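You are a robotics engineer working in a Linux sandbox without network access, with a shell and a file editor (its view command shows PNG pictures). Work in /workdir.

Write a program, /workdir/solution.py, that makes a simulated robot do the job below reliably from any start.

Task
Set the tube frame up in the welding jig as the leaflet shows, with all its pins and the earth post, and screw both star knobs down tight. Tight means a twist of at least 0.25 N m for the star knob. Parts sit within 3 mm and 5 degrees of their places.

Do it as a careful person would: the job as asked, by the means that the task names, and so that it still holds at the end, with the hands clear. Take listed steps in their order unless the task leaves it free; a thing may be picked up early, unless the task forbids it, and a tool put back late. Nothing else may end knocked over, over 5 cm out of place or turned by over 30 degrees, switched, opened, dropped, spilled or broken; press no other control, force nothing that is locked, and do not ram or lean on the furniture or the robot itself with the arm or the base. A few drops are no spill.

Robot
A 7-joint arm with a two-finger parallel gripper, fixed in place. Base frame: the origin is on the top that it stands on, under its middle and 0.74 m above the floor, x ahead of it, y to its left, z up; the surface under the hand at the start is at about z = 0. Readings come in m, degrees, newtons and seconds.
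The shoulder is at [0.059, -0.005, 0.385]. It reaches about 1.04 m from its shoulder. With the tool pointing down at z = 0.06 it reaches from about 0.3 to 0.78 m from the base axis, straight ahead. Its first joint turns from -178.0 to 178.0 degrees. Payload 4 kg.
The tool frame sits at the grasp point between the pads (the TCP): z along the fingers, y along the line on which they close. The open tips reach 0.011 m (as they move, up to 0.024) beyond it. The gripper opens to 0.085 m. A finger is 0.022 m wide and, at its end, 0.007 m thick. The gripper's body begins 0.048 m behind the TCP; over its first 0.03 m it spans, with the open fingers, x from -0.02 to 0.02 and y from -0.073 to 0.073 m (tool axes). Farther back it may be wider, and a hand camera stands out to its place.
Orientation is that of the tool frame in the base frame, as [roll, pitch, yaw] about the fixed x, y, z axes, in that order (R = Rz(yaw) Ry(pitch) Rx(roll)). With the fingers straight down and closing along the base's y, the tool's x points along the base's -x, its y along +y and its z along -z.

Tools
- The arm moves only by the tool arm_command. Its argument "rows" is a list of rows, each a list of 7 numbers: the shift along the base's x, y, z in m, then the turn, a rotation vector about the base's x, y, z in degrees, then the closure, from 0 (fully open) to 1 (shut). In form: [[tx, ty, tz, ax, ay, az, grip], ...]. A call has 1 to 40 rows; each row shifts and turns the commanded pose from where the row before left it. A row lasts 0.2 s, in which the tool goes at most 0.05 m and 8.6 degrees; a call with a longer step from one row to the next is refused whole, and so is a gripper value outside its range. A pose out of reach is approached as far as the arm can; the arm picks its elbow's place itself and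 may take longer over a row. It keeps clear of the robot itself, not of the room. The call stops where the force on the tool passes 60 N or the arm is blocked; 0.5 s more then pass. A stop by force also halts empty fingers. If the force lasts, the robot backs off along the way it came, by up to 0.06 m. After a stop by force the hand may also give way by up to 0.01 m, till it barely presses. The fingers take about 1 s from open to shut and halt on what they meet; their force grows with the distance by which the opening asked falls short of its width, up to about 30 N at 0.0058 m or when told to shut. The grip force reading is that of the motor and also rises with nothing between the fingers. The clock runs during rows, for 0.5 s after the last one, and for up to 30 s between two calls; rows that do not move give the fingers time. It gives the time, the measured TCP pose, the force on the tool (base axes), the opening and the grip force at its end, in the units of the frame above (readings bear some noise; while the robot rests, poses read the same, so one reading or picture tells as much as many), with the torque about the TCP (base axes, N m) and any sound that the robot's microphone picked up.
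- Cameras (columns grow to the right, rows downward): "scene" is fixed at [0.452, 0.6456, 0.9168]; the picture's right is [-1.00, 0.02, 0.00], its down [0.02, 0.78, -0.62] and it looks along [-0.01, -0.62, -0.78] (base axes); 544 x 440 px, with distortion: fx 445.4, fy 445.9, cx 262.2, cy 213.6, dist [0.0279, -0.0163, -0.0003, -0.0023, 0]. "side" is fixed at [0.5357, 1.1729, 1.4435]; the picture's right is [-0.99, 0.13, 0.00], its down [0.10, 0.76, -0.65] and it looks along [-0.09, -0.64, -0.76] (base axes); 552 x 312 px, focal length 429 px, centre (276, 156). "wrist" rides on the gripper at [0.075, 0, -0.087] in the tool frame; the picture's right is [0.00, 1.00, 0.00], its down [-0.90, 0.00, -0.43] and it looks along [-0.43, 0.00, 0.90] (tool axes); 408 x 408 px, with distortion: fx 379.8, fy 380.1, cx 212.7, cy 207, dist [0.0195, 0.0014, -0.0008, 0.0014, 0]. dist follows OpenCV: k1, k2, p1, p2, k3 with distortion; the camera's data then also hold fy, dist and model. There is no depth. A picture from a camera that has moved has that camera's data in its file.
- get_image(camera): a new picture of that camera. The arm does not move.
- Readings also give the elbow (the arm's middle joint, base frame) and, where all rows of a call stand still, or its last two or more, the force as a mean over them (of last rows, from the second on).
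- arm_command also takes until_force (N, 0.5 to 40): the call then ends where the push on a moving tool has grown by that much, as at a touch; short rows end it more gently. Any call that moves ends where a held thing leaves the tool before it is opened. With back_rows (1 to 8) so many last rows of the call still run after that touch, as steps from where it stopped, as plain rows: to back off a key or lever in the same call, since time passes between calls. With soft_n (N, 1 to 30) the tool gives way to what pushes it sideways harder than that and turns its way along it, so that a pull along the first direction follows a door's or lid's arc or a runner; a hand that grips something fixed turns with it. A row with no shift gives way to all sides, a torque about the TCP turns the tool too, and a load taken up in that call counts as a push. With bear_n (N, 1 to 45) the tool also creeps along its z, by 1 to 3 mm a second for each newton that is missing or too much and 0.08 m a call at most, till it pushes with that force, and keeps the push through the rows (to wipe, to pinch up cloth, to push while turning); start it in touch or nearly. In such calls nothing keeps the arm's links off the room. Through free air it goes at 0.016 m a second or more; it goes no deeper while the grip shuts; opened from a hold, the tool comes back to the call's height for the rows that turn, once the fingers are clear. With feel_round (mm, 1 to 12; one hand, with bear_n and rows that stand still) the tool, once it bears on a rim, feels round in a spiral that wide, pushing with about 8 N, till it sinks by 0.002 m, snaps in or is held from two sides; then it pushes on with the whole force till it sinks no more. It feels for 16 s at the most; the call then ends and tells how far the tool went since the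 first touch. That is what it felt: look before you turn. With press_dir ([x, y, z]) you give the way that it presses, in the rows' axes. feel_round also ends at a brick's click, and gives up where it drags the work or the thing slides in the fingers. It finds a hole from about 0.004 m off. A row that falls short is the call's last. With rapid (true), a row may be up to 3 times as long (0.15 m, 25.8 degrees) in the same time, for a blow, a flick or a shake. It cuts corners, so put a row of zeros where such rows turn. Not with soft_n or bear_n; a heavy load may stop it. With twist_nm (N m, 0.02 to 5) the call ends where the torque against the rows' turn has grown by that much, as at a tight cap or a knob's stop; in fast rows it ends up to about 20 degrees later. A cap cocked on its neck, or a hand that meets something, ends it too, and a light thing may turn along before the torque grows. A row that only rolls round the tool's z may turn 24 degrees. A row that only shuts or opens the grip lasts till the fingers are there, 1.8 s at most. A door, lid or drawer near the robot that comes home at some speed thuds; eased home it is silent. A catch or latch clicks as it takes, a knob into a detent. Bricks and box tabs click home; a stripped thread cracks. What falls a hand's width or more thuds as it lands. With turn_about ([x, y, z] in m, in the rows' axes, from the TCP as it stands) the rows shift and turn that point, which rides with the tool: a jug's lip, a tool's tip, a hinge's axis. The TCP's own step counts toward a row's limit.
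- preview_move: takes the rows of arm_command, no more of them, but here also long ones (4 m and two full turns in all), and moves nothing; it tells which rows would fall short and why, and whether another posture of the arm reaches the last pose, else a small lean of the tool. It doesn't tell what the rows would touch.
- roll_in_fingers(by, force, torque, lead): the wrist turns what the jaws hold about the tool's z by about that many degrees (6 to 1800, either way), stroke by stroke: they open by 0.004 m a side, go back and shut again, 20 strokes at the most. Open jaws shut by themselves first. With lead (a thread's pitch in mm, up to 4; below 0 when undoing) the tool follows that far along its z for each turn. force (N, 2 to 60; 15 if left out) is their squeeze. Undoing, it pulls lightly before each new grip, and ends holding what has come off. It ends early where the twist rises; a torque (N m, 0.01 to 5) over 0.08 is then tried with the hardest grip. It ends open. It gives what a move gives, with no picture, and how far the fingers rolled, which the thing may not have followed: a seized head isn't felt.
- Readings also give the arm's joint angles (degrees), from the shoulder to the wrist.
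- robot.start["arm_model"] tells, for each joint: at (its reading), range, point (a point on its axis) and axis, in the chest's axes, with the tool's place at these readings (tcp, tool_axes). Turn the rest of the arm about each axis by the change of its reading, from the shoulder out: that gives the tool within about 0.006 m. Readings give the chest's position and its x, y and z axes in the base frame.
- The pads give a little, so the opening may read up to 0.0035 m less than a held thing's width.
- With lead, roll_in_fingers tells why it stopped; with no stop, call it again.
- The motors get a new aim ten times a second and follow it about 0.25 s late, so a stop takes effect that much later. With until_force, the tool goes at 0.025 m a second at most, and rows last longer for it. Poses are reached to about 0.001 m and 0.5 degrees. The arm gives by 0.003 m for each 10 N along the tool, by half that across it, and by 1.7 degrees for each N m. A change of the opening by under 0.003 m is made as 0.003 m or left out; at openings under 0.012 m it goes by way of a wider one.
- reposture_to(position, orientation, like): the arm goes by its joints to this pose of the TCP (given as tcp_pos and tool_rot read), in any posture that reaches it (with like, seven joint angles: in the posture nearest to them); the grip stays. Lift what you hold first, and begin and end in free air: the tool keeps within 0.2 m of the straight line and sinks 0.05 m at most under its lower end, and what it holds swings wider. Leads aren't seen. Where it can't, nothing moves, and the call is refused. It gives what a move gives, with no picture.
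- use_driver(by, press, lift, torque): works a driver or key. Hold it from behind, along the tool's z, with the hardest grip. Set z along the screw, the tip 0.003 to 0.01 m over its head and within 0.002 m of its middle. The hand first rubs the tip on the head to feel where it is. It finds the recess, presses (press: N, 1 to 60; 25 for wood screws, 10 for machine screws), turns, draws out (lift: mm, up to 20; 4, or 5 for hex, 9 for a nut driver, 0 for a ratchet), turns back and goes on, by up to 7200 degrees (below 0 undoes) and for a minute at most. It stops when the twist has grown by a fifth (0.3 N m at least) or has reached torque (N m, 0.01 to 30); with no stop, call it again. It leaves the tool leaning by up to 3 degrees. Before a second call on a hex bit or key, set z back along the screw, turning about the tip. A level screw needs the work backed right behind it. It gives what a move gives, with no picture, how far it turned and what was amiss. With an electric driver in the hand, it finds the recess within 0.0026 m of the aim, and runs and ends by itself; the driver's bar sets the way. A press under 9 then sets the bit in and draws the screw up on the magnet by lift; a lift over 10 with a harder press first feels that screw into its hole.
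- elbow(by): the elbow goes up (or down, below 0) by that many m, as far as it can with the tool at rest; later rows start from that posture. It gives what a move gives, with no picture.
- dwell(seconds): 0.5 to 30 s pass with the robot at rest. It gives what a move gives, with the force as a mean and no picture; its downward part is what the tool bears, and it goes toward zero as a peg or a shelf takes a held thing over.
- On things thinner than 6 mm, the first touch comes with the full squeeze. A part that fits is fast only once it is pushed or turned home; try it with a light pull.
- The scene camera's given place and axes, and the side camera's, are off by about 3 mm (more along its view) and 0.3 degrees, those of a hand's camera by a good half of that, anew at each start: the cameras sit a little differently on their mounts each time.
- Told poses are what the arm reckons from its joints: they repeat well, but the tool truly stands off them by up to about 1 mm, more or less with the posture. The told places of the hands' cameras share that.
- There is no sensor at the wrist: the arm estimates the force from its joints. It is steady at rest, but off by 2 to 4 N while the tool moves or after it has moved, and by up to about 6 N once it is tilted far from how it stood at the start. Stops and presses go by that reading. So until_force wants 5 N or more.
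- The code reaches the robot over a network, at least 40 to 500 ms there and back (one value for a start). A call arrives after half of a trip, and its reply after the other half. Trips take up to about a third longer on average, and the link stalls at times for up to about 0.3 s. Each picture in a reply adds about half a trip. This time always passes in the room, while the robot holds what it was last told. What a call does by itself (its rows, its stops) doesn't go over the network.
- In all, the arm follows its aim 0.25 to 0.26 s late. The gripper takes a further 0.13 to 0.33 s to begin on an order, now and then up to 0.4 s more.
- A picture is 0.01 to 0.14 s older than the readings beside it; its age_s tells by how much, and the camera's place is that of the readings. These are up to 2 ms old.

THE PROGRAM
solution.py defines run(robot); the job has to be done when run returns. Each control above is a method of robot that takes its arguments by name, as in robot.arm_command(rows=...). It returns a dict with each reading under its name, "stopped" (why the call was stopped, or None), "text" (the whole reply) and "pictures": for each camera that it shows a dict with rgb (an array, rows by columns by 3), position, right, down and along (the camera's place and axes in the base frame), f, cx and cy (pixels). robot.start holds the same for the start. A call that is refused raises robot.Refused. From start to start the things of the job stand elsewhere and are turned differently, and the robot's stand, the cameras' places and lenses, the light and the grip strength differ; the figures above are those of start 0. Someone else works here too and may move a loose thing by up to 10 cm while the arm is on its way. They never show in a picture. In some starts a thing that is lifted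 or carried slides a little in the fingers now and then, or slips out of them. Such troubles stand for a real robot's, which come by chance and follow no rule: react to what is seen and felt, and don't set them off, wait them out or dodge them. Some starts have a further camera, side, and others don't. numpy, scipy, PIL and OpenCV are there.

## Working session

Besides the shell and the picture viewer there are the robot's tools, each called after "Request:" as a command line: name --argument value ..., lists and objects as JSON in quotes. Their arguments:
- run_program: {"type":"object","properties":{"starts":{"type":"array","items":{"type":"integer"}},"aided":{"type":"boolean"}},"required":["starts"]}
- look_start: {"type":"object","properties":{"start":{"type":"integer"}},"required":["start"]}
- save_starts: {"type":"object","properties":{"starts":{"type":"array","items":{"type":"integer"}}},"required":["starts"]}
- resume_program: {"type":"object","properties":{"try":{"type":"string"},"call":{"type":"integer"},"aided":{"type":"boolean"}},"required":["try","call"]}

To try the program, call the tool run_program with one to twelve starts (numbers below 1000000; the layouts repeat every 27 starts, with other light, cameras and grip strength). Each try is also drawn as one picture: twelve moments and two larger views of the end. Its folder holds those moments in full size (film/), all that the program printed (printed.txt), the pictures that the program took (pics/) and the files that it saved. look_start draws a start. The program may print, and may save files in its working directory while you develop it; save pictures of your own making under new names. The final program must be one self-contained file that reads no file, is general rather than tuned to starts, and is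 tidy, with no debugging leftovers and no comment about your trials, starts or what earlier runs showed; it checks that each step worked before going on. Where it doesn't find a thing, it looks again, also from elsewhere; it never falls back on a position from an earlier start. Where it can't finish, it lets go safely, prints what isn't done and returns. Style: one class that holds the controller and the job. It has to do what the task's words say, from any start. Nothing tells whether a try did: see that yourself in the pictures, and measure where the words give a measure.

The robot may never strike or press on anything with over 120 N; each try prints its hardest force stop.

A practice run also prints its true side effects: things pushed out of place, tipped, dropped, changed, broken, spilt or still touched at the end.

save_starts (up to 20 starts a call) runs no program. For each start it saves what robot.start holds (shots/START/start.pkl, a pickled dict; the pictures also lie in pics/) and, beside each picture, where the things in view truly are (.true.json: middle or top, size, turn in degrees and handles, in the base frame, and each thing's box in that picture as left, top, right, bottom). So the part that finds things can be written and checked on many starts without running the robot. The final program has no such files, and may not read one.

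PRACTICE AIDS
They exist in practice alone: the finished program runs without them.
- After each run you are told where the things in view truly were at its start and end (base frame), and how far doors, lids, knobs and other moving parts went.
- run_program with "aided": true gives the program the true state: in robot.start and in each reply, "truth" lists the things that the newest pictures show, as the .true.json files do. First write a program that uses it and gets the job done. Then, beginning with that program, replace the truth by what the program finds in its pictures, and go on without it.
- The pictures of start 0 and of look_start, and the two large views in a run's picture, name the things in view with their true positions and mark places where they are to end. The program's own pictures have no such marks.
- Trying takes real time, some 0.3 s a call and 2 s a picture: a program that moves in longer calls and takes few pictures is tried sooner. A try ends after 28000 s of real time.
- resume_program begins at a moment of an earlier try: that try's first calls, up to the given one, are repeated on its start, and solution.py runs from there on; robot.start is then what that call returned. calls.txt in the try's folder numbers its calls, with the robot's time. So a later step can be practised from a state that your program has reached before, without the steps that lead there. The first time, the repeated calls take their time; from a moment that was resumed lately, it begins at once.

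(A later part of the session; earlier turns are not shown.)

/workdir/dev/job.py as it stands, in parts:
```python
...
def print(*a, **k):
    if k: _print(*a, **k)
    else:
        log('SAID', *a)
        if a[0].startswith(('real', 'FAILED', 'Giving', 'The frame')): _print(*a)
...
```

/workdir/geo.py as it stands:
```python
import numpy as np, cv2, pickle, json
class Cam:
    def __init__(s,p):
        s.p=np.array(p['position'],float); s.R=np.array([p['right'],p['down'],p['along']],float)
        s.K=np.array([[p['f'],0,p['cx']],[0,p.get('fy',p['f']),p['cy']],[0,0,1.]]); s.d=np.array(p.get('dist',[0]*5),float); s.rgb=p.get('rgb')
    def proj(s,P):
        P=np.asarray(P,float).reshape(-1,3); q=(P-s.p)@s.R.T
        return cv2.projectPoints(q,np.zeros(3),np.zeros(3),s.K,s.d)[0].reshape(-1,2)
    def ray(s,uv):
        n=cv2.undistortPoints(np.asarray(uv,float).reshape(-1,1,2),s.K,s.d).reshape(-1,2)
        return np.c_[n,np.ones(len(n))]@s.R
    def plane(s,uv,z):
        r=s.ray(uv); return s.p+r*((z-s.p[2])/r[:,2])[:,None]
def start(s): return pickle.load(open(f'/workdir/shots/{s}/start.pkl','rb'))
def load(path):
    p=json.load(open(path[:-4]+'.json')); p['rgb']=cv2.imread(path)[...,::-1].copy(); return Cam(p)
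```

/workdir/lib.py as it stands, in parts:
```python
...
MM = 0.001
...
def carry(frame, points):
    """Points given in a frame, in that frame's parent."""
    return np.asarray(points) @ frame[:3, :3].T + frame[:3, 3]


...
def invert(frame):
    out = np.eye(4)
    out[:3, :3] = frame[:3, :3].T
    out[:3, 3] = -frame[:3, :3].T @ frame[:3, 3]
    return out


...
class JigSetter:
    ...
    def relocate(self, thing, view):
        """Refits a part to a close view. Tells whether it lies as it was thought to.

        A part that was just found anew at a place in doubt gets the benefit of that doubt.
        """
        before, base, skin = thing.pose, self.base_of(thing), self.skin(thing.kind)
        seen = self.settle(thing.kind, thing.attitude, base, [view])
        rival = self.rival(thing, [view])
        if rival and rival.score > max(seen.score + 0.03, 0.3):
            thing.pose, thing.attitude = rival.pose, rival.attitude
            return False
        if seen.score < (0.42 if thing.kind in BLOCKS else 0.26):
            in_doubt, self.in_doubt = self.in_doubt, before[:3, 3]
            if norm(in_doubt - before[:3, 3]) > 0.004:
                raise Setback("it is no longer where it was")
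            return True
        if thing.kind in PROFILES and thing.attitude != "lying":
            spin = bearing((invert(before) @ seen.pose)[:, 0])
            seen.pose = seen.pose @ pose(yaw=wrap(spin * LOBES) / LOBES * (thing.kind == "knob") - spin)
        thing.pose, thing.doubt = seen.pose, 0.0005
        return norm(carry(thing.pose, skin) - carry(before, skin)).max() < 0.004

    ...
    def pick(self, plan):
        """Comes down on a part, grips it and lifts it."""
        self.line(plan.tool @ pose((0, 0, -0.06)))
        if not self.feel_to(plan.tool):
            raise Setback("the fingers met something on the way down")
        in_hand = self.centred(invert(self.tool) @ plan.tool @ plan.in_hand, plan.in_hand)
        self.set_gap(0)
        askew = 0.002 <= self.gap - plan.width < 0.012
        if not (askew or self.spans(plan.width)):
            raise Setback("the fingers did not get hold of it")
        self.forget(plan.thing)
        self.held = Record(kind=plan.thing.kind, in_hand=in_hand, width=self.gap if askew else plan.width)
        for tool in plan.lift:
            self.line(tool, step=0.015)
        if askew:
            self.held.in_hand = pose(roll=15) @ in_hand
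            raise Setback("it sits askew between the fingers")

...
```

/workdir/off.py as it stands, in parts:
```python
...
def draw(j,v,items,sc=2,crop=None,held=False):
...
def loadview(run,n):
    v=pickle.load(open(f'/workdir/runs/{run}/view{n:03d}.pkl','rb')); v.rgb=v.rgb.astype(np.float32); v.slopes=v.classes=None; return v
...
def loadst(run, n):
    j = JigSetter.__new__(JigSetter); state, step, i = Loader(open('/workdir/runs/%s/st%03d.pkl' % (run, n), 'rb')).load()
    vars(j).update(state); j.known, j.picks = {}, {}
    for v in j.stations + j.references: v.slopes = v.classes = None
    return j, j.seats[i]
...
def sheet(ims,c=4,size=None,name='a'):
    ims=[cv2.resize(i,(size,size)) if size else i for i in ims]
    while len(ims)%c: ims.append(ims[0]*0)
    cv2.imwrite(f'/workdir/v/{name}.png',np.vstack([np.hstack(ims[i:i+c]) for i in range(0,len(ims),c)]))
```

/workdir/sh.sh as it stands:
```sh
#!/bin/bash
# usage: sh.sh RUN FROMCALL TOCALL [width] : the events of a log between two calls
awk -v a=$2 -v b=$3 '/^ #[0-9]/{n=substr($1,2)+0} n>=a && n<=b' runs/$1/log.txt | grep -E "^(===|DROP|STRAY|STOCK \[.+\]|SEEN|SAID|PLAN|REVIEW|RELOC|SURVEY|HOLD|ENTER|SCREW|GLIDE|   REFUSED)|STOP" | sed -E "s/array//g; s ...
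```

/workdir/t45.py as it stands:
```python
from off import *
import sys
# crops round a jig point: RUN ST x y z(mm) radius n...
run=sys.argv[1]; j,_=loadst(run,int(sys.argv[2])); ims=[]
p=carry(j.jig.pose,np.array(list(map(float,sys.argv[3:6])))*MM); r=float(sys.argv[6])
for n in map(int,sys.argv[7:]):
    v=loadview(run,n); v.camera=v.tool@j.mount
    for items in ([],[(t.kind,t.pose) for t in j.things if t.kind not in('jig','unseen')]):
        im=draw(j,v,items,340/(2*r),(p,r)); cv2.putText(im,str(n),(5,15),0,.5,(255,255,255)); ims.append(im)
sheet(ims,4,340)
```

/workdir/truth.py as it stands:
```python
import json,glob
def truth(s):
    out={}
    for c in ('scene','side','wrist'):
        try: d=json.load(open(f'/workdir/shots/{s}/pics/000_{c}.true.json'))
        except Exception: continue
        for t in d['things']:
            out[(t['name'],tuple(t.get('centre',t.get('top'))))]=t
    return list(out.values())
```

View /workdir/v/a.png

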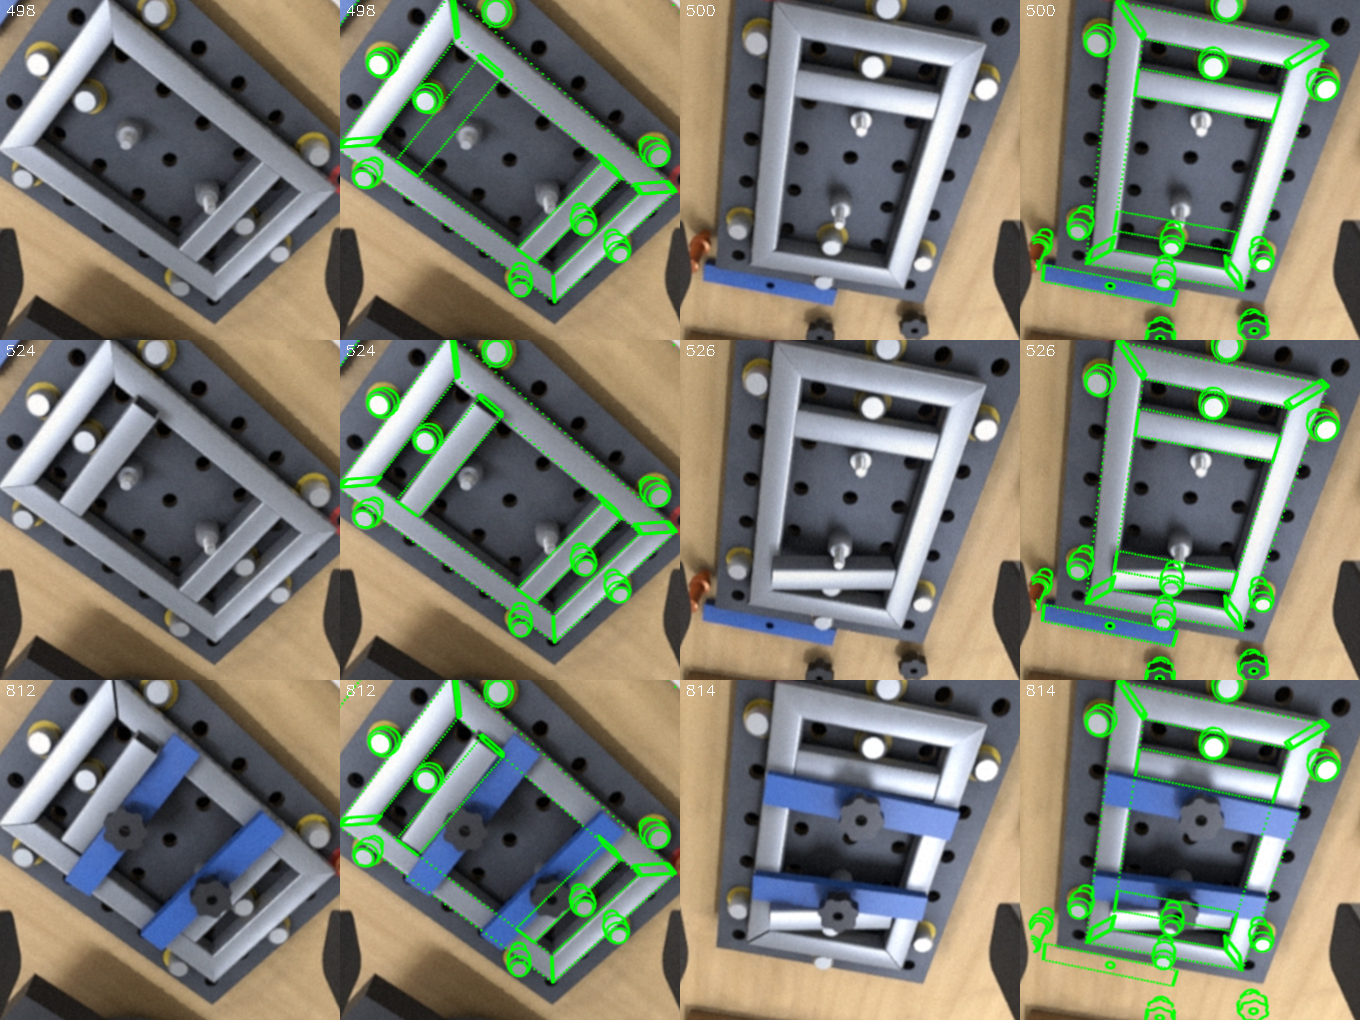

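```bash
cd /workdir && ./sh.sh 027_start40 $(grep "=== .* seat 10" runs/027_start40/log.txt | head -1 | awk '{print $NF}') 9999 190 | head -60
```

```text
SEEN True felt long [ 0. -75.] [-0.49 0.92 0.09] 0.61 
=== RECOVER seat 10 short [125. 0.] call 380
STOCK [knob upright jig[ 75. -157. -27.] roll 0 pitch -0 s1.42 | true off None tilt None]
REVIEW 3.0s missing {}
=== ADVANCE seat 10 short [125. 0.] call 391
PLAN 0.3s (short, upright, ([ 187.75, -251.92, -0.02]), seat, cost 0.7, tilt, 0, 0, open 43, hand, ([-42. , 0. , 31.34]), 1)
RELOC 0.1s True short upright [ 186.79 -251.5 -0.02] yaw -10.7 like 0.63
DROP hover short [125. 42. 112.]
SAID short: it has slipped
=== RECOVER seat 10 short [125. 0.] call 404
STOCK [knob upright jig[ 76. -158. -27.] roll -0 pitch 0 s1.45 | true off None tilt None]
REVIEW 7.1s missing {short: 1}
SEEN False unfelt short [125. 0.] [-2.66 -5.94 -0.7 ] 0.41 
STRAY 18.8s [413, 415] short inverted jig[127. 8. 25.] roll -6 pitch -10 s1.06 | true off [-0. -0. 0.] tilt 84
STRAY 24.3s [413, 415] [417, 419] short inverted jig[127. 8. 25.] roll 7 pitch 11 s1.06 | true off [-0. -0. 0.] tilt 84
=== ADVANCE seat 10 short [125. 0.] call 419
PLAN 0.5s (short, inverted, ([329.27, -67.28, 66.86]), spot, cost 1.2, tilt, -16, -3, open 43, hand, ([-18.37, -12.5 , 32.43]), 1)
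RELOC 0.1s True short inverted [329.24 -67.22 66.88] yaw -55.4 like 0.72
HOLD [-0.2 0.03 -2.04 -0.01 -0.29 -0.02] like 0.39
 #431 t1283 arm_com {until_force: 8, d: [-1.4, -1.0, -45.2, -0.1, -0.1, 0.2, 1.0]}  F [-0.2 4.1 4. ] gap 24.8 Tz 0.84 STOP stopped in row 11: the force on the tool changed by as much as was 
STOCK [cross upright jig[462. 70. -27.] roll 0 pitch 0 s1.55 | true off [-1. -1. -1.] tilt 0, short upright jig[278. 113. -27.] roll -0 pitch 0 s1.54 | true off [-1. -0. -1.] tilt 180]
REVIEW 6.9s missing {}
=== ADVANCE seat 10 short [125. 0.] call 439
PLAN 0.6s (short, upright, ([ 286.45, -255.09, -0.02]), seat, cost 1.3, tilt, 0, 0, open 43, hand, ([-42. , 0. , 31.34]), 1)
RELOC 0.2s True short upright [ 285.9 -254.08 -0.02] yaw -53.3 like 0.62
HOLD [-0.34 0.07 0.46 -0. -0.17 -0.01] like 0.48
 #452 t1338 arm_com {until_force: 20, d: [1.5, 1.4, -31.1, 0.0, 0.0, 0.0, 1.0]}  F [ 0.2 -0.2 -0.7] gap 24.8 Tz 0.15 STOP stopped in row 12: the force on the tool changed by as much as was a
ENTER False
HOLD [ 0.15 0.09 2.51 -0.01 -8.4 0.01] like 0.49
ENTER True
SEEN True felt short [125. 0.] [-0.66 2.33 -0.85] 0.56 
SEEN False unfelt long [ 0. 75.] [-7.91 -1.92 0.45] 0.68 ASTRAY
SEEN False unfelt long [ 0. -75.] [ 7.93 -7.15 0.73] 0.52 ASTRAY
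=== ADVANCE seat 8 long [ 0. 75.] call 465
PLAN 0.0s (long, upright, ([460.55, -24.85, 40.12]), seat, cost 0.0, tilt, 0, 0, open 43, hand, ([ 0. , -0. , 31.34]), 1)
RELOC 0.1s True long upright [460.41 -25.32 40.12] yaw -134.6 like 0.81
HOLD [ 0.01 0.01 0.95 -0. 0.07 -0.03] like 0.63
ENTER True
SEEN True felt long [ 0. 75.] [-0.06 0.79 0.07] 0.69 
=== ADVANCE seat 9 long [ 0. -75.] call 484
SAID long: it was not found
=== RECOVER seat 9 long [ 0. -75.] call 484
STOCK [knob upright jig[ 76. -157. -27.] roll -0 pitch 0 s1.40 | true off None tilt None]
REVIEW 4.9s missing {long: 1}
SEEN False unfelt long [ 0. -75.] [ 7.66 -7.64 0.69] 0.54 
STRAY 18.6s [493, 495] long upright jig[ -8. -65. 27.] roll 9 pitch 7 s0.83 | true off [ 1. -0. 14.] tilt 180
STRAY 28.6s [493, 495] [497, 499] long upright jig[ -9. -65. 25.] roll 4 pitch 6 s0.79 | true off [ 1. 0. 12.] tilt 180
=== ADVANCE seat 9 long [ 0. -75.] call 499
PLAN 0.0s (long, upright, ([361.91, 72.82, 53.02]), seat, cost 0.0, tilt, -6, 0, open 43, hand, ([ 0. , -0. , 31.34]), 1)
RELOC 0.1s False long inverted [351.97 78.97 66.65] yaw 47.8 like 0.48
=== ADVANCE seat 9 long [ 0. -75.] call 502
PLAN 0.4s (long, inverted, ([351.97, 78.97, 66.65]), spot, cost 0.4, tilt, -6, 0, open 43, hand, ([ 0. , -12.5 , 29.84]), 1)
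RELOC 0.1s True long inverted [351.43 79.23 66.71] yaw 48.0 like 0.52
SAID long: the fingers did not get hold of it
=== RECOVER seat 9 long [ 0. -75.] call 508
STOCK [knob upright jig[-194. -190. -27.] roll 0 pitch -0 s1.57 | true off None tilt None, knob upright jig[ 77. -157. -27.] roll -0 pitch -0 s1.34 | true off None tilt None]
REVIEW 7.0s missing {long: 1}
SEEN False unfelt long [ 0. -75.] [ 7.87 -6.97 0.63] 0.50 
STRAY 19.7s [519, 521] long upright jig[ -8. -66. 28.] roll 8 pitch 8 s0.80 | true off [ 0. 0. 15.] tilt 180
STRAY 26.3s [519, 521] [523, 525] long upright jig[ -8. -66. 23.] roll 8 pitch 5 s0.78 | true off [-0. 1. 10.] tilt 180
```

```bash
cd /workdir && for r in 31 36 44; do echo "--- $r"; grep -nE "^(===|SEEN False|DROP)" runs/027_start$r/log.txt | awk '/===/{if($4+0<p){print l2; print l; print}; p=$4+0} {l2=l; l=$0}' | cut -c1-150; done
```

```text
--- 31
995:=== RECOVER seat 11 short [-125.    0.] call 526
1045:SEEN False unfelt long [ 0. 75.] [ 1.86 -2.62  1.73] 0.63 ASTRAY
1046:=== ADVANCE seat 8 long [ 0. 75.] call 552
--- 36
694:=== RECOVER seat 10 short [125.   0.] call 382
719:SEEN False unfelt long [ 0. 75.] [-5.92 -6.58  0.24] 0.46 
726:=== ADVANCE seat 8 long [ 0. 75.] call 397
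--- 44
1481:=== ADVANCE seat 12 cross [75.  0.] call 793
1533:SEEN False unfelt long [  0. -75.] [-4.82  0.54  0.16] 0.52 
1534:=== ADVANCE seat 9 long [  0. -75.] call 814
```

```bash
cd /workdir && cat > t46.py <<'E'
from off import *
import sys
# plain crops round a jig point: RUN ST x y z(mm) radius n...
run=sys.argv[1]; j,_=loadst(run,int(sys.argv[2])); ims=[]
p=carry(j.jig.pose,np.array(list(map(float,sys.argv[3:6])))*MM); r=float(sys.argv[6])
for n in map(int,sys.argv[7:]):
    v=loadview(run,n); v.camera=v.tool@j.mount
    im=draw(j,v,[],340/(2*r),(p,r)); cv2.putText(im,str(n),(5,15),0,.5,(255,255,255)); ims.append(im)
sheet(ims,4,340)
E
cat > vs.sh <<'E'
#!/bin/bash
ls runs/$1/view*.pkl | sed 's/.*view//; s/.pkl//' | awk -v a=$2 -v b=$3 '$1+0>=a && $1+0<=b {printf "%d ", $1}'
E
chmod +x vs.sh; ./vs.sh 027_start40 376 530; echo; sed -n '/^ #446/,/^ #465/p' runs/027_start40/log.txt | grep -v "^      e" | cut -c1-210; python3 t46.py 027_start40 465 0 0 25 170 413 415 450 455 463 465 482 484
```

```text
378 380 384 386 389 391 395 408 410 413 415 417 419 422 430 437 439 442 450 456 463 465 468 475 482 484 488 490 493 495 497 499 502 505 514 516 519 521 523 525 528 
 #446 t1323 arm_com {'d': [0.0, 0.0, 85.0, 0.0, 0.0, 0.0, 1.0]} -> [ 260.7 -220.2  116.5] [-179.9   -0.1  126.9] F [ 0.   0.5 -1.9] gap 24.8 Tz -0.11   
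 #447 t1326 repostu {} -> [ 214.9 -264.1  197.5] [-179.8   -0.1  163.9] F [-1.4  1.7 -1.5] gap 24.8 Tz -0.13 q [ -35   22   32  130  -21   32 -113]  
 #448 t1331 repostu {} -> [344.7 -96.9 156.3] [-179.9    0.   -45. ] F [ 0.7  0.1 -1.7] gap 24.8 Tz 0.18 q [-20  27  -1 132   1  21 -27]  
 #449 t1333 arm_com {'d': [0.0, 0.0, -43.0, 0.0, 0.0, 0.0, 1.0]} -> [344.7 -97.8 113.3] [-179.9    0.   -45.1] F [ 0.3  0.3 -1.9] gap 24.8 Tz 0.13   
 #450 image
HOLD [-0.34  0.07  0.46 -0.   -0.17 -0.01] like 0.48
JIG [ 0.13 -0.12  0.09  0.    0.    0.01]
 #451 t1335 arm_com {'d': [-1.2, -1.8, -11.6, -0.1, -0.1, 0.0, 1.0]} -> [343.  -99.2 102. ] [-179.9    0.   -45.1] F [ 0.5  2.4 -0.9] gap 24.8 Tz 0.16   
 #452 t1338 arm_com {'until_force': 20, 'd': [1.5, 1.4, -31.1, 0.0, 0.0, 0.0, 1.0]} -> [344.6 -97.5  78.4] [-179.9   -0.1  -44.8] F [ 0.2 -0.2 -0.7] gap 24.8 Tz 0.15  STOP stopped in row 12: the force on the to
ENTER False
 #453 t1340 arm_com {'d': [0.0, 0.0, 85.0, 0.0, 0.0, 0.0, 1.0]} -> [344.  -97.7 163.2] [-179.9   -0.2  -44.8] F [ 0.   0.9 -2.6] gap 24.8 Tz -0.08   
 #454 t1341 repostu {} -> [344.8 -97.9 156.6] [-179.9   -0.1  -44.8] F [ 0.7  0.5 -1.8] gap 24.8 Tz 0.04 q [-19  27   0 133   0  20 -26]  
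 #455 t1343 arm_com {'d': [0.0, 0.0, -43.0, 0.0, 0.0, 0.0, 1.0]} -> [344.4 -97.9 113.6] [-179.9   -0.1  -44.8] F [-0.8  1.2 -1.3] gap 24.8 Tz 0.12   
 #456 image
HOLD [ 0.15  0.09  2.51 -0.01 -8.4   0.01] like 0.49
JIG [-0.28  0.11  0.11 -0.   -0.   -0.  ]
 #457 t1345 arm_com {'d': [-4.0, 0.7, -9.8, -5.9, -5.9, 0.0, 1.0]} -> [341.5 -97.2 103.6] [-179.9   -8.5  -45.3] F [ 0.4  1.6 -3. ] gap 24.8 Tz 0.01   
 #458 t1349 arm_com {'until_force': 20, 'd': [1.4, 1.3, -31.0, 0.0, 0.0, 0.0, 1.0]} -> [341.8 -95.5  77.9] [-179.9   -8.2  -45.3] F [-1.2 -0.5 12.5] gap 24.8 Tz 0.15   
ENTER True
 #459 t1351 arm_com {'d': [0.0, 0.0, 0.0, 0.0, 0.0, 0.0, 0.61]} -> [341.8 -95.5  78.1] [-179.9   -8.3  -45.3] F [-0.1  0.2  0.7] gap 32.5 Tz 0.09   
 #460 t1353 arm_com {'d': [0.0, 0.0, 85.0, 0.0, 0.0, 0.0, 0.61]} -> [342.4 -95.4 158.1] [-179.8   -8.3  -45.3] F [1.3 1.3 1.6] gap 32.5 Tz -0.08   
 #461 t1355 arm_com {'d': [0.0, 0.0, 0.0, 0.0, 0.0, 0.0, 0.0]} -> [342.3 -95.4 157.8] [-179.9   -8.3  -45.3] F [1.3 1.3 1.7] gap 85.1 Tz -0.08   
 #462 t1359 repostu {} -> [470.3  83.4 348.8] [179.7  -3.2  39.3] F [-0.1  0.8 -0.7] gap 85.1 Tz 0.05 q [ 9 16 -2 98 -1 62 29]  
 #463 image
 #464 t1369 repostu {} -> [333.3 -35.3 346.5] [ 179.9   -3.5 -138.9] F [-0.8 -0.4 -0.4] gap 85.1 Tz 0.01 q [   1    2    6  117    2   64 -135]  
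 #465 imageTraceback (most recent call last):
  File "/workdir/t46.py", line 7, in <module>
    v=loadview(run,n); v.camera=v.tool@j.mount
  File "/workdir/off.py", line 50, in loadview
    v=pickle.load(open(f'/workdir/runs/{run}/view{n:03d}.pkl','rb')); v.rgb=v.rgb.astype(np.float32); v.slopes=v.classes=None; return v
                  ~~~~^^^^^^^^^^^^^^^^^^^^^^^^^^^^^^^^^^^^^^^^^^^^^
FileNotFoundError: [Errno 2] No such file or directory: '/workdir/runs/027_start40/view455.pkl'
```

```bash
cd /workdir && python3 t46.py 027_start40 465 0 0 25 170 413 415 450 456 463 465 482 484
```

```text
(no output)
```

View /workdir/v/a.png

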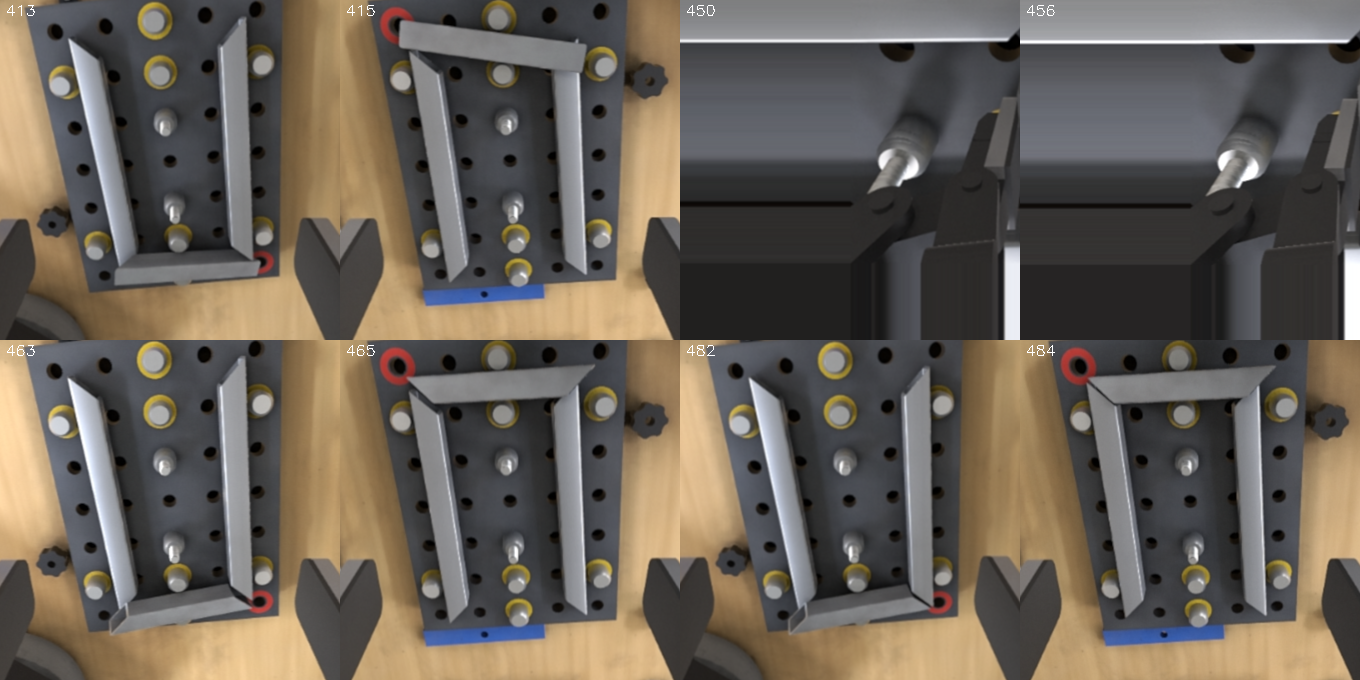

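```bash
cd /workdir && grep -E "^(===|SAID|DROP)" runs/027_start44/log.txt | awk '/===/{s=$4; c=$NF; next} {printf "%s@%s %s | ", s, c, $0}' | sed 's/SAID //g; s/the fingers met something on the way down/MET/g; s/the fingers did not get hold of it/MISS/g; s/it has slipped/slip/g; s/it is no longer where it was/GONE/g; s/  */ /g' | cut -c1-4500
```

```text
1@54 DROP mid pin [-230. -79. 97.] | 1@54 pin: slip | 5@153 DROP hover pin [147. 6. 112.] | 5@153 pin: slip | 5@182 pin: it does not lie in its place | 7@287 pin: GONE | 7@307 pin: MET | 7@329 pin: MET | 7@351 pin: MET | 7@373 pin: MISS | 7@402 pin: MET | 7@424 pin: GONE | 7@441 pin: it sits askew between the fingers | 7@469 pin: GONE | 7@519 DROP mid pin [ 16. 94. 246.] | 7@519 pin: slip | 7@546 pin: no clear way to the place | 8@595 DROP mid long [254. 85. 97.] | 8@595 long: slip | 10@676 DROP mid short [258. 17. 97.] | 10@676 short: slip | 11@745 DROP hover short [-125. -42. 83.] | 11@745 short: slip | 12@770 DROP lift cross [294. 336. 77.] | 12@770 cross: slip | 9@814 long: it was not found | 13@825 DROP peek cross [-75. 27. 73.] | 13@825 cross: slip | 14@851 DROP mid bar [-91. 59. 113.] | 14@851 bar: slip | 15@895 DROP mid bar [-263. -34. 108.] | 15@895 bar: slip | 16@935 DROP peek knob [ 50. -0. 113.] | 16@935 knob: slip | 17@1035 DROP hover knob [-50. 0. 134.] | 17@1035 knob: slip | 17@1061 knob: slip | 17@1085 knob: slip | 17@1108 knob: slip | 17@1132 knob: slip | 17@1156 knob: slip | 17@1179 knob: slip | 17@1203 knob: slip | 17@1227 knob: slip | 17@1250 knob: slip | 17@1273 knob: slip | 17@1297 knob: slip | 17@1321 knob: slip | 17@1345 knob: slip | 17@1369 knob: slip | 17@1392 knob: slip | 17@1415 knob: slip | 17@1438 knob: slip | 17@1462 knob: slip | 17@1485 knob: slip | 17@1509 knob: slip | 17@1532 knob: slip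 | 17@1555 knob: slip | 17@1579 knob: slip | 17@1602 knob: slip | 17@1610 Giving up: the knob did not get to its place. | 17@1610 Not done: knob at [-50. 0.] mm is not in place; post at [150. 100.] mm is not in place | 17@1610 real 7733 calls 1627 | 
```

```bash
cd /workdir && ./sh.sh 027_start44 1035 1090 200; sed -n '/^ #1055/,/^ #1062/p' runs/027_start44/log.txt | grep -v "^      e" | cut -c1-200; ./sh.sh 027_start44 140 330 200; ./vs.sh 027_start44 140 330
```

```text
=== ADVANCE seat 17 knob [-50. 0.] call 1035
PLAN 0.1s (knob, upright, ([ 52.46, 497.04, 0.02]), seat, cost 1.0, tilt, 0, 0, open 55, hand, ([ 0. , -0. , 34.21]), 1)
RELOC 0.2s True knob upright [ 52.01 496.74 0.02] yaw -90.2 like 0.64
DROP hover knob [-50. 0. 134.]
SAID knob: it has slipped
=== RECOVER seat 17 knob [-50. 0.] call 1046
STOCK [post upright jig[-188. 119. -10.] roll -0 pitch -0 s1.30 | true off None tilt None]
REVIEW 2.0s missing {knob: 1}
STRAY 25.6s [1055, 1057] knob upright jig[-50. -0. 55.] roll 1 pitch -1 s0.77 | true off None tilt None
STRAY 42.7s [1055, 1057] [1059, 1061] knob upright jig[-50. -0. 57.] roll 1 pitch -0 s0.80 | true off None tilt None
=== ADVANCE seat 17 knob [-50. 0.] call 1061
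PLAN 0.1s (knob, upright, ([319.28, 351.06, 83.83]), seat, cost 1.2, tilt, 0, 0, open 55, hand, ([ 0. , -0. , 34.21]), 1)
RELOC 0.2s True knob upright [319.33 350.71 83.82] yaw 28.6 like 0.49
 #1068 t2864 arm_com {d: [-0.1, 0.0, 85.0, 0.0, 0.0, 0.0, 1.0]}  F [-1.7 1.1 -0.6] gap 37.5 Tz 0.25 STOP stopped in row 3: the force on the tool passed its limit at 60 N (the readings are from after t
 #1069 t2868 repostu {}  F [ 0.3 1.5 -1.3] gap 0.0 Tz 0.08 q [ 48 39 -7 108 4 34 26] STOP the held thing left the tool;  {stops so far: 1, the hardest at 60 N}
SAID knob: it has slipped
=== RECOVER seat 17 knob [-50. 0.] call 1070
REVIEW 1.5s missing {knob: 1}
STRAY 27.2s [1079, 1081] knob upright jig[-50. -1. 56.] roll 2 pitch 0 s0.79 | true off None tilt None
STRAY 51.3s [1079, 1081] [1083, 1085] knob upright jig[-50. -0. 57.] roll 1 pitch -0 s0.83 | true off None tilt None
=== ADVANCE seat 17 knob [-50. 0.] call 1085
PLAN 0.1s (knob, upright, ([319.6 , 351.1 , 84.24]), seat, cost 0.5, tilt, 1, 0, open 55, hand, ([ 0. , -0. , 34.21]), 1)
RELOC 0.2s True knob upright [319.64 350.85 84.23] yaw 20.5 like 0.43
 #1055 image
 #1056 t2782 repostu {} -> [299.3 421.6 334.3] [178.7   1.6  99.5] F [ 0.1  0.7 -2.2] gap 85.3 Tz 0.15 q [ 53  28 -13  83   9  70  32]  
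 #1057 image
STRAY 25.6s [1055, 1057]  knob upright jig[-50.  -0.  55.] roll 1 pitch -1 s0.77 | true off None tilt None
 #1058 t2812 repostu {} -> [322.1 366.3 213.4] [-179.8   -3.5   80.1] F [0.8 1.1 0.4] gap 85.3 Tz 0.22 q [ 52  31  -2 105  -1  41  28]  
 #1059 image
 #1060 t2819 repostu {} -> [334.6 344.3 214.5] [-179.8   -3.6  -19.9] F [ 0.7  1.2 -1.1] gap 85.3 Tz 0.09 q [ 54  30   0 105   5  43 -77]  
 #1061 image
STRAY 42.7s [1055, 1057] [1059, 1061] knob upright jig[-50.  -0.  57.] roll 1 pitch -0 s0.80 | true off None tilt None
=== ADVANCE seat 17 knob [-50.   0.] call 1061
PLAN 0.1s ('knob', 'upright', array([319.28, 351.06,  83.83]), 'seat', 'cost 1.2', 'tilt', 0, 0, 'open 55', 'hand', array([ 0.  , -0.  , 34.21]), 1)
 #1062 t2851 arm_com {'d': [0.0, 0.0, 0.0, 0.0, 0.0, 0.0, 0.35]} -> [334.6 344.2 214.3] [-179.9   -3.6  -20. ] F [ 0.5  1.2 -1.1] gap 55.1 Tz 0.10   
HOLD [-0.47 0.09 0.45 0.01 -0.27 0. ] like 0.58
ENTER True
SEEN True felt pin [100. 0.] [0.01 0.27 0. ] 0.61 
=== ADVANCE seat 5 pin [150. 0.] call 153
PLAN 4.8s (pin, upright, ([600.86, 609.23, 0.02]), seat, cost 4.1, tilt, -31, -31, open 42, hand, ([17.77, -0. , 43.67]), 1)
RELOC 0.1s True pin upright [601.92 609.08 0.02] yaw -90.0 like 0.45
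DROP hover pin [147. 6. 112.]
SAID pin: it has slipped
=== RECOVER seat 5 pin [150. 0.] call 166
REVIEW 1.5s missing {pin: 1}
SEEN False unfelt pin [150. 0.] [ 6.21 -5.11 -0. ] 0.46 
STOCK [pin upright jig[190. -22. -21.] roll 0 pitch -0 s0.96 | true off [-11. -22. -32.] tilt 91]
=== ADVANCE seat 5 pin [150. 0.] call 179
PLAN 1.3s (pin, upright, ([298. , 110.08, 0.02]), seat, cost 1.5, tilt, 0, 0, open 42, hand, ([ 0. , -0. , 44.41]), 1)
RELOC 0.1s False pin upright [302.7 114.85 0.02] yaw -90.0 like 0.37
=== ADVANCE seat 5 pin [150. 0.] call 182
PLAN 1.7s (pin, upright, ([415.01, 777.57, 0.02]), seat, cost 3.9, tilt, 31, 31, open 42, hand, ([-17.77, -0. , 43.67]), 1)
RELOC 0.1s True pin upright [414.78 777.14 0.02] yaw -90.0 like 0.47
 REFUSED reposture_to it found no way there; nothing moved [-3.566852586922181, 34.24267252533073, -0.017618343755628985, 141.51661810879324, 100.5118923033117, -31.410228042393726, -8.142643161669639
GLIDE True [-20. 37. -22. 141. 106. -19. -15.] [ -4. 34. -0. 142. 101. -31. -8.]
HOLD [0.17 0.09 0.04 0. 0.21 0. ] like 0.67
 #201 t481 arm_com {until_force: 20, d: [0.0, -0.7, -23.2, 0.0, 0.0, 0.0, 1.0]}  F [-0.5 1.3 -0.1] gap 24.0 Tz 0.08 STOP stopped in row 6: the force on the tool changed by as much as was asked; the co
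ENTER False
HOLD [-0.08 0.03 -1.36 0. -3.81 -0. ] like 0.37
ENTER True
SEEN False felt pin [150. 0.] [2.13 0.38 0. ] 0.45 
SAID pin: it does not lie in its place
=== RECOVER seat 5 pin [150. 0.] call 216
STOCK [knob upright jig[-197. -268. -27.] roll 0 pitch -0 s1.60 | true off None tilt None]
REVIEW 3.0s missing {pin: 1}
SEEN False unfelt pin [150. 0.] [1.97 0.46 0. ] 0.46 
STRAY 14.7s [225, 227] pin lying jig[142. -0. 9.] roll -2 pitch -7 s0.81 | true off [-1. 0. -1.] tilt 83
STRAY 26.3s [225, 227] [229, 231] pin lying jig[143. -0. 10.] roll -3 pitch -8 s0.80 | true off [-0. -0. -0.] tilt 83
=== ADVANCE seat 5 pin [150. 0.] call 231
PLAN 3.0s (pin, lying, ([319.53, 177.22, 46.86]), spot, cost 7.9, tilt, -16, 66, open 42, hand, ([-25.19, -0. , 29.57]), 1)
RELOC 0.1s True pin lying [319.37 177.43 46.83] yaw -89.8 like 0.58
HOLD [ 0.13 0.12 -0.39 0.01 0.13 0.01] like 0.54
=== ADVANCE seat 5 pin [150. 0.] call 245
PLAN 2.2s (pin, upright, ([ 69.69, 360.53, 0.02]), seat, cost 1.5, tilt, 0, 0, open 42, hand, ([ 0. , -0. , 44.41]), 1)
RELOC 0.1s True pin upright [ 69.49 360.43 0.02] yaw -121.5 like 0.43
HOLD [-0.39 0.06 0.14 -0.01 -0.25 0. ] like 0.58
ENTER True
SEEN True felt pin [150. 0.] [-0.06 0.36 0. ] 0.53 
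=== ADVANCE seat 6 pin [-100. 0.] call 266
PLAN 4.3s (pin, upright, ([567.07, 750.14, 0.02]), seat, cost 4.4, tilt, 38, 38, open 42, hand, ([-21.2 , -0. , 41.82]), 1)
RELOC 0.1s True pin upright [567.11 749.42 0.02] yaw -90.0 like 0.47
HOLD [ 0.35 0.13 -0.14 0. 0.12 0. ] like 0.69
ENTER True
SEEN True felt pin [-100. 0.] [-0.24 0.37 -0. ] 0.69 
=== ADVANCE seat 7 pin [-150. 0.] call 287
PLAN 3.1s (pin, upright, ([302.7 , 114.85, 0.02]), seat, cost 11.8, tilt, 59, 59, open 42, hand, ([-27.61, -0. , 35.59]), 1)
SAID pin: it is no longer where it was
=== RECOVER seat 7 pin [-150. 0.] call 293
STOCK [long upright jig[317. -28. -27.] roll 0 pitch 0 s1.57 | true off [ 1. 1. -0.] tilt 0]
REVIEW 4.0s missing {}
=== ADVANCE seat 7 pin [-150. 0.] call 307
PLAN 2.3s (pin, upright, ([302.7 , 114.85, 0.02]), seat, cost 11.8, tilt, 59, 59, open 42, hand, ([-27.61, -0. , 35.59]), 1)
RELOC 0.1s True pin upright [302.7 114.85 0.02] yaw -90.0 like 0.12
 #315 t818 arm_com {until_force: 8, d: [0.0, 51.5, -30.9, 0.0, 0.0, 0.0, 0.51]}  F [ 0.1 -1.1 1.6] gap 42.1 Tz 0.16 STOP stopped in row 14: the force on the tool changed by as much as was asked; the c
SAID pin: the fingers met something on the way down
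=== RECOVER seat 7 pin [-150. 0.] call 315
STOCK [knob upright jig[ 34. -171. -27.] roll -0 pitch -0 s1.58 | true off None tilt None]
REVIEW 3.4s missing {}
=== ADVANCE seat 7 pin [-150. 0.] call 329
PLAN 2.3s (pin, upright, ([302.7 , 114.85, 0.02]), seat, cost 11.8, tilt, 59, 59, open 42, hand, ([-27.61, -0. , 35.59]), 1)
144 151 153 156 171 174 177 179 182 186 199 206 214 216 220 222 225 227 229 231 234 242 249 257 264 266 269 277 285 287 293 300 302 305 307 313 322 324 327 329 
```

```bash
cd /workdir && grep -E "^(===|SAID|DROP)" runs/027_start43/log.txt | tail -22 | cut -c1-100 | head -8; n=$(grep "^=== RECOVER seat 1[01]" runs/027_start43/log.txt | tail -5 | head -1 | awk '{print $NF}'); ./sh.sh 027_start43 $n $((n+30)) 220; ./vs.sh 027_start43 $n $((n+30)); echo; grep -B14 -A6 "RELOC.*False knob" runs/027_start32/log.txt | grep -E "^(===|STRAY|STOCK|RELOC|PLAN|DROP|SAID)" | head -16 | cut -c1-200
```

```text
=== ADVANCE seat 11 short [-125.    0.] call 522
DROP hover short [-125.   28.  109.]
SAID short: it has slipped
=== RECOVER seat 11 short [-125.    0.] call 534
=== ADVANCE seat 11 short [-125.    0.] call 549
=== ADVANCE seat 11 short [-125.    0.] call 562
SAID short: found no way to grip it
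=== RECOVER seat 11 short [-125.    0.] call 562
SAID short: it has slipped
=== RECOVER seat 11 short [-125. 0.] call 534
STOCK [bar upright jig[-287. 79. -34.] roll -0 pitch 0 s1.66 | true off [-1. 1. 0.] tilt 0, bar upright jig[-238. 82. -34.] roll 0 pitch -0 s1.61 | true off [-1. 0. 0.] tilt 0, knob upright jig[-134. 172. -27.] roll 0 pi
REVIEW 11.1s missing {short: 1}
SEEN False unfelt short [-125. 0.] [-0.7 0.37 1.29] 0.36 
STRAY 15.8s [543, 545] short upright jig[-187. -2. -14.] roll 3 pitch 2 s0.67 | true off [-1. -9. 11.] tilt 110
STRAY 25.1s [543, 545] [547, 549] short lying jig[-195. -8. -24.] roll 20 pitch -1 s0.66 | true off [-1. 0. 1.] tilt 110
=== ADVANCE seat 11 short [-125. 0.] call 549
PLAN 5.9s (bar, upright, ([594.03, 26.48, 0.06]), spot, cost 2.1, tilt, 0, 0, open 36, hand, ([-22. , 0. , 26.62]), 1)
RELOC 0.0s True bar upright [594.97 26.03 0.06] yaw -44.8 like 0.70
HOLD [-0.81 0.18 1.17 0. 0.16 -0.01] like 0.64
=== ADVANCE seat 11 short [-125. 0.] call 562
SAID short: found no way to grip it
=== RECOVER seat 11 short [-125. 0.] call 562
538 540 543 545 547 549 552 559 
=== ADVANCE seat 16 knob [50.  0.] call 760
PLAN 0.0s ('knob', 'upright', array([ 91.39, 326.24,   0.01]), 'seat', 'cost 0.8', 'tilt', 0, 0, 'open 55', 'hand', array([ 0.  , -0.  , 34.21]), 1)
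RELOC 0.2s False knob upright [ 91.7  331.23   0.01] yaw -72.5 like 0.29
=== ADVANCE seat 16 knob [50.  0.] call 763
PLAN 0.0s ('knob', 'upright', array([ 91.7 , 331.23,   0.01]), 'seat', 'cost 0.8', 'tilt', 0, 0, 'open 55', 'hand', array([ 0.  , -0.  , 34.21]), 1)
RELOC 0.2s False knob upright [ 90.56 330.62   0.01] yaw -61.6 like 0.31
=== ADVANCE seat 16 knob [50.  0.] call 766
PLAN 0.0s ('knob', 'upright', array([ 90.56, 330.62,   0.01]), 'seat', 'cost 0.8', 'tilt', 0, 0, 'open 55', 'hand', array([ 0.  , -0.  , 34.21]), 1)
RELOC 0.2s False knob upright [ 87.63 329.41   0.01] yaw -76.9 like 0.31
=== ADVANCE seat 16 knob [50.  0.] call 769
PLAN 0.0s ('knob', 'upright', array([ 87.63, 329.41,   0.01]), 'seat', 'cost 0.8', 'tilt', 0, 0, 'open 55', 'hand', array([ 0.  , -0.  , 34.21]), 1)
=== ADVANCE seat 16 knob [50.  0.] call 834
PLAN 0.0s ('knob', 'upright', array([ 78.43, 326.38,   0.01]), 'seat', 'cost 0.8', 'tilt', 0, 0, 'open 55', 'hand', array([ 0.  , -0.  , 34.21]), 1)
RELOC 0.2s False knob upright [ 76.27 328.74   0.01] yaw -55.6 like 0.31
=== ADVANCE seat 16 knob [50.  0.] call 837
PLAN 0.0s ('knob', 'upright', array([ 76.27, 328.74,   0.01]), 'seat', 'cost 0.9', 'tilt', 0, 0, 'open 55', 'hand', array([ 0.  , -0.  , 34.21]), 1)
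```

```bash
cd /workdir && python3 t46.py 027_start43 549 -190 0 -20 110 538 540 547 549 && cp v/a.png v/b.png; ./sh.sh 027_start32 700 761 220 | tail -22; ./vs.sh 027_start32 700 772; python3 - <<'E'
from off import *
j,_=loadst('027_start32',760); print(carry(invert(j.jig.pose),[.091,.326,0])*1000)
E
```

```text
SEEN False unfelt bar [-50. 0.] [ 4.11 -6.38 1.52] 0.26 
STRAY 8.0s [704, 706] bar upright jig[-77. 23. 30.] roll -0 pitch 0 s1.12 | true off [-1. 0. -1.] tilt 0
STRAY 11.2s [704, 706] [708, 710] bar upright jig[-77. 23. 31.] roll 0 pitch -0 s1.12 | true off [-1. 0. -0.] tilt 0
=== ADVANCE seat 15 bar [-50. 0.] call 710
PLAN 1.1s (bar, upright, ([342.39, 177.31, 64.99]), seat, cost 2.7, tilt, 0, 0, open 40, hand, ([ 0. , -0. , 26.62]), 1)
RELOC 0.0s True bar upright [342.46 177.07 64.99] yaw -17.6 like 0.71
HOLD [ 0.8 0.13 -0.21 0. -1.42 -0.01] like 0.56
ENTER True
SEEN True felt bar [-50. 0.] [-0.69 -0.4 0.12] 0.68 
SEEN True unfelt bar [50. 0.] [ 0.36 -0.21 0.33] 0.70 
=== ADVANCE seat 16 knob [50. 0.] call 729
PLAN 0.1s (knob, upright, ([ 38.43, 268.55, 0.01]), seat, cost 1.4, tilt, 0, 0, open 55, hand, ([ 0. , -0. , 34.21]), 1)
RELOC 0.2s True knob upright [ 40.1 268.35 0.01] yaw -48.6 like 0.56
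DROP mid knob [-241. -230. 95.]
SAID knob: it has slipped
=== RECOVER seat 16 knob [50. 0.] call 740
STOCK [knob upright jig[-396. -236. -27.] roll 0 pitch 0 s1.61 | true off None tilt None, knob upright jig[-226. -228. -27.] roll 0 pitch 0 s1.23 | true off None tilt None]
REVIEW 1.7s missing {}
SEEN True unfelt bar [-50. 0.] [-0.58 -0.28 0.18] 0.69 
SEEN True unfelt bar [50. 0.] [ 0.52 -0.17 0.37] 0.70 
=== ADVANCE seat 16 knob [50. 0.] call 760
PLAN 0.0s (knob, upright, ([ 91.39, 326.24, 0.01]), seat, cost 0.8, tilt, 0, 0, open 55, hand, ([ 0. , -0. , 34.21]), 1)
701 704 706 708 710 713 720 727 729 733 750 755 758 760 763 766 769 772 [-225.8873 -228.5843  -40.0119]
```

View /workdir/v/b.png

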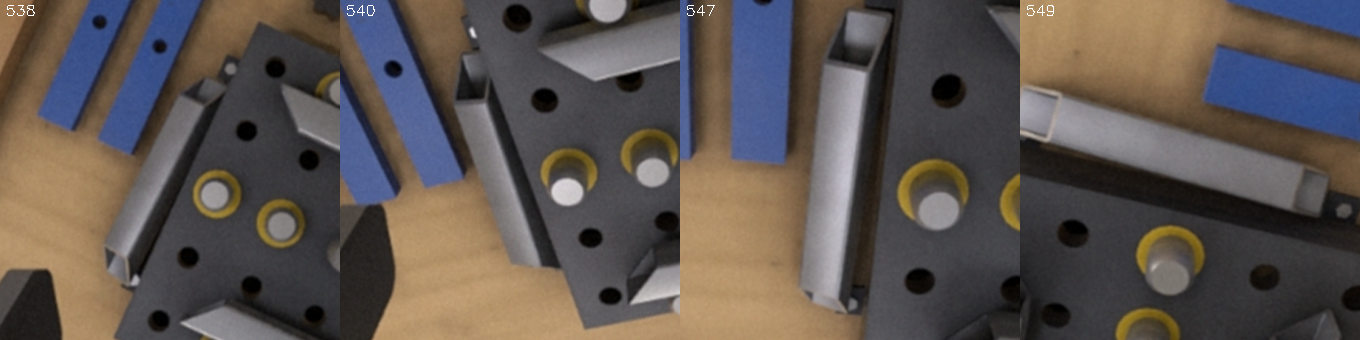

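```bash
cd /workdir && python3 t45.py 027_start32 760 -226 -228 -27 70 750 755 763 766
```

```text
(no output)
```

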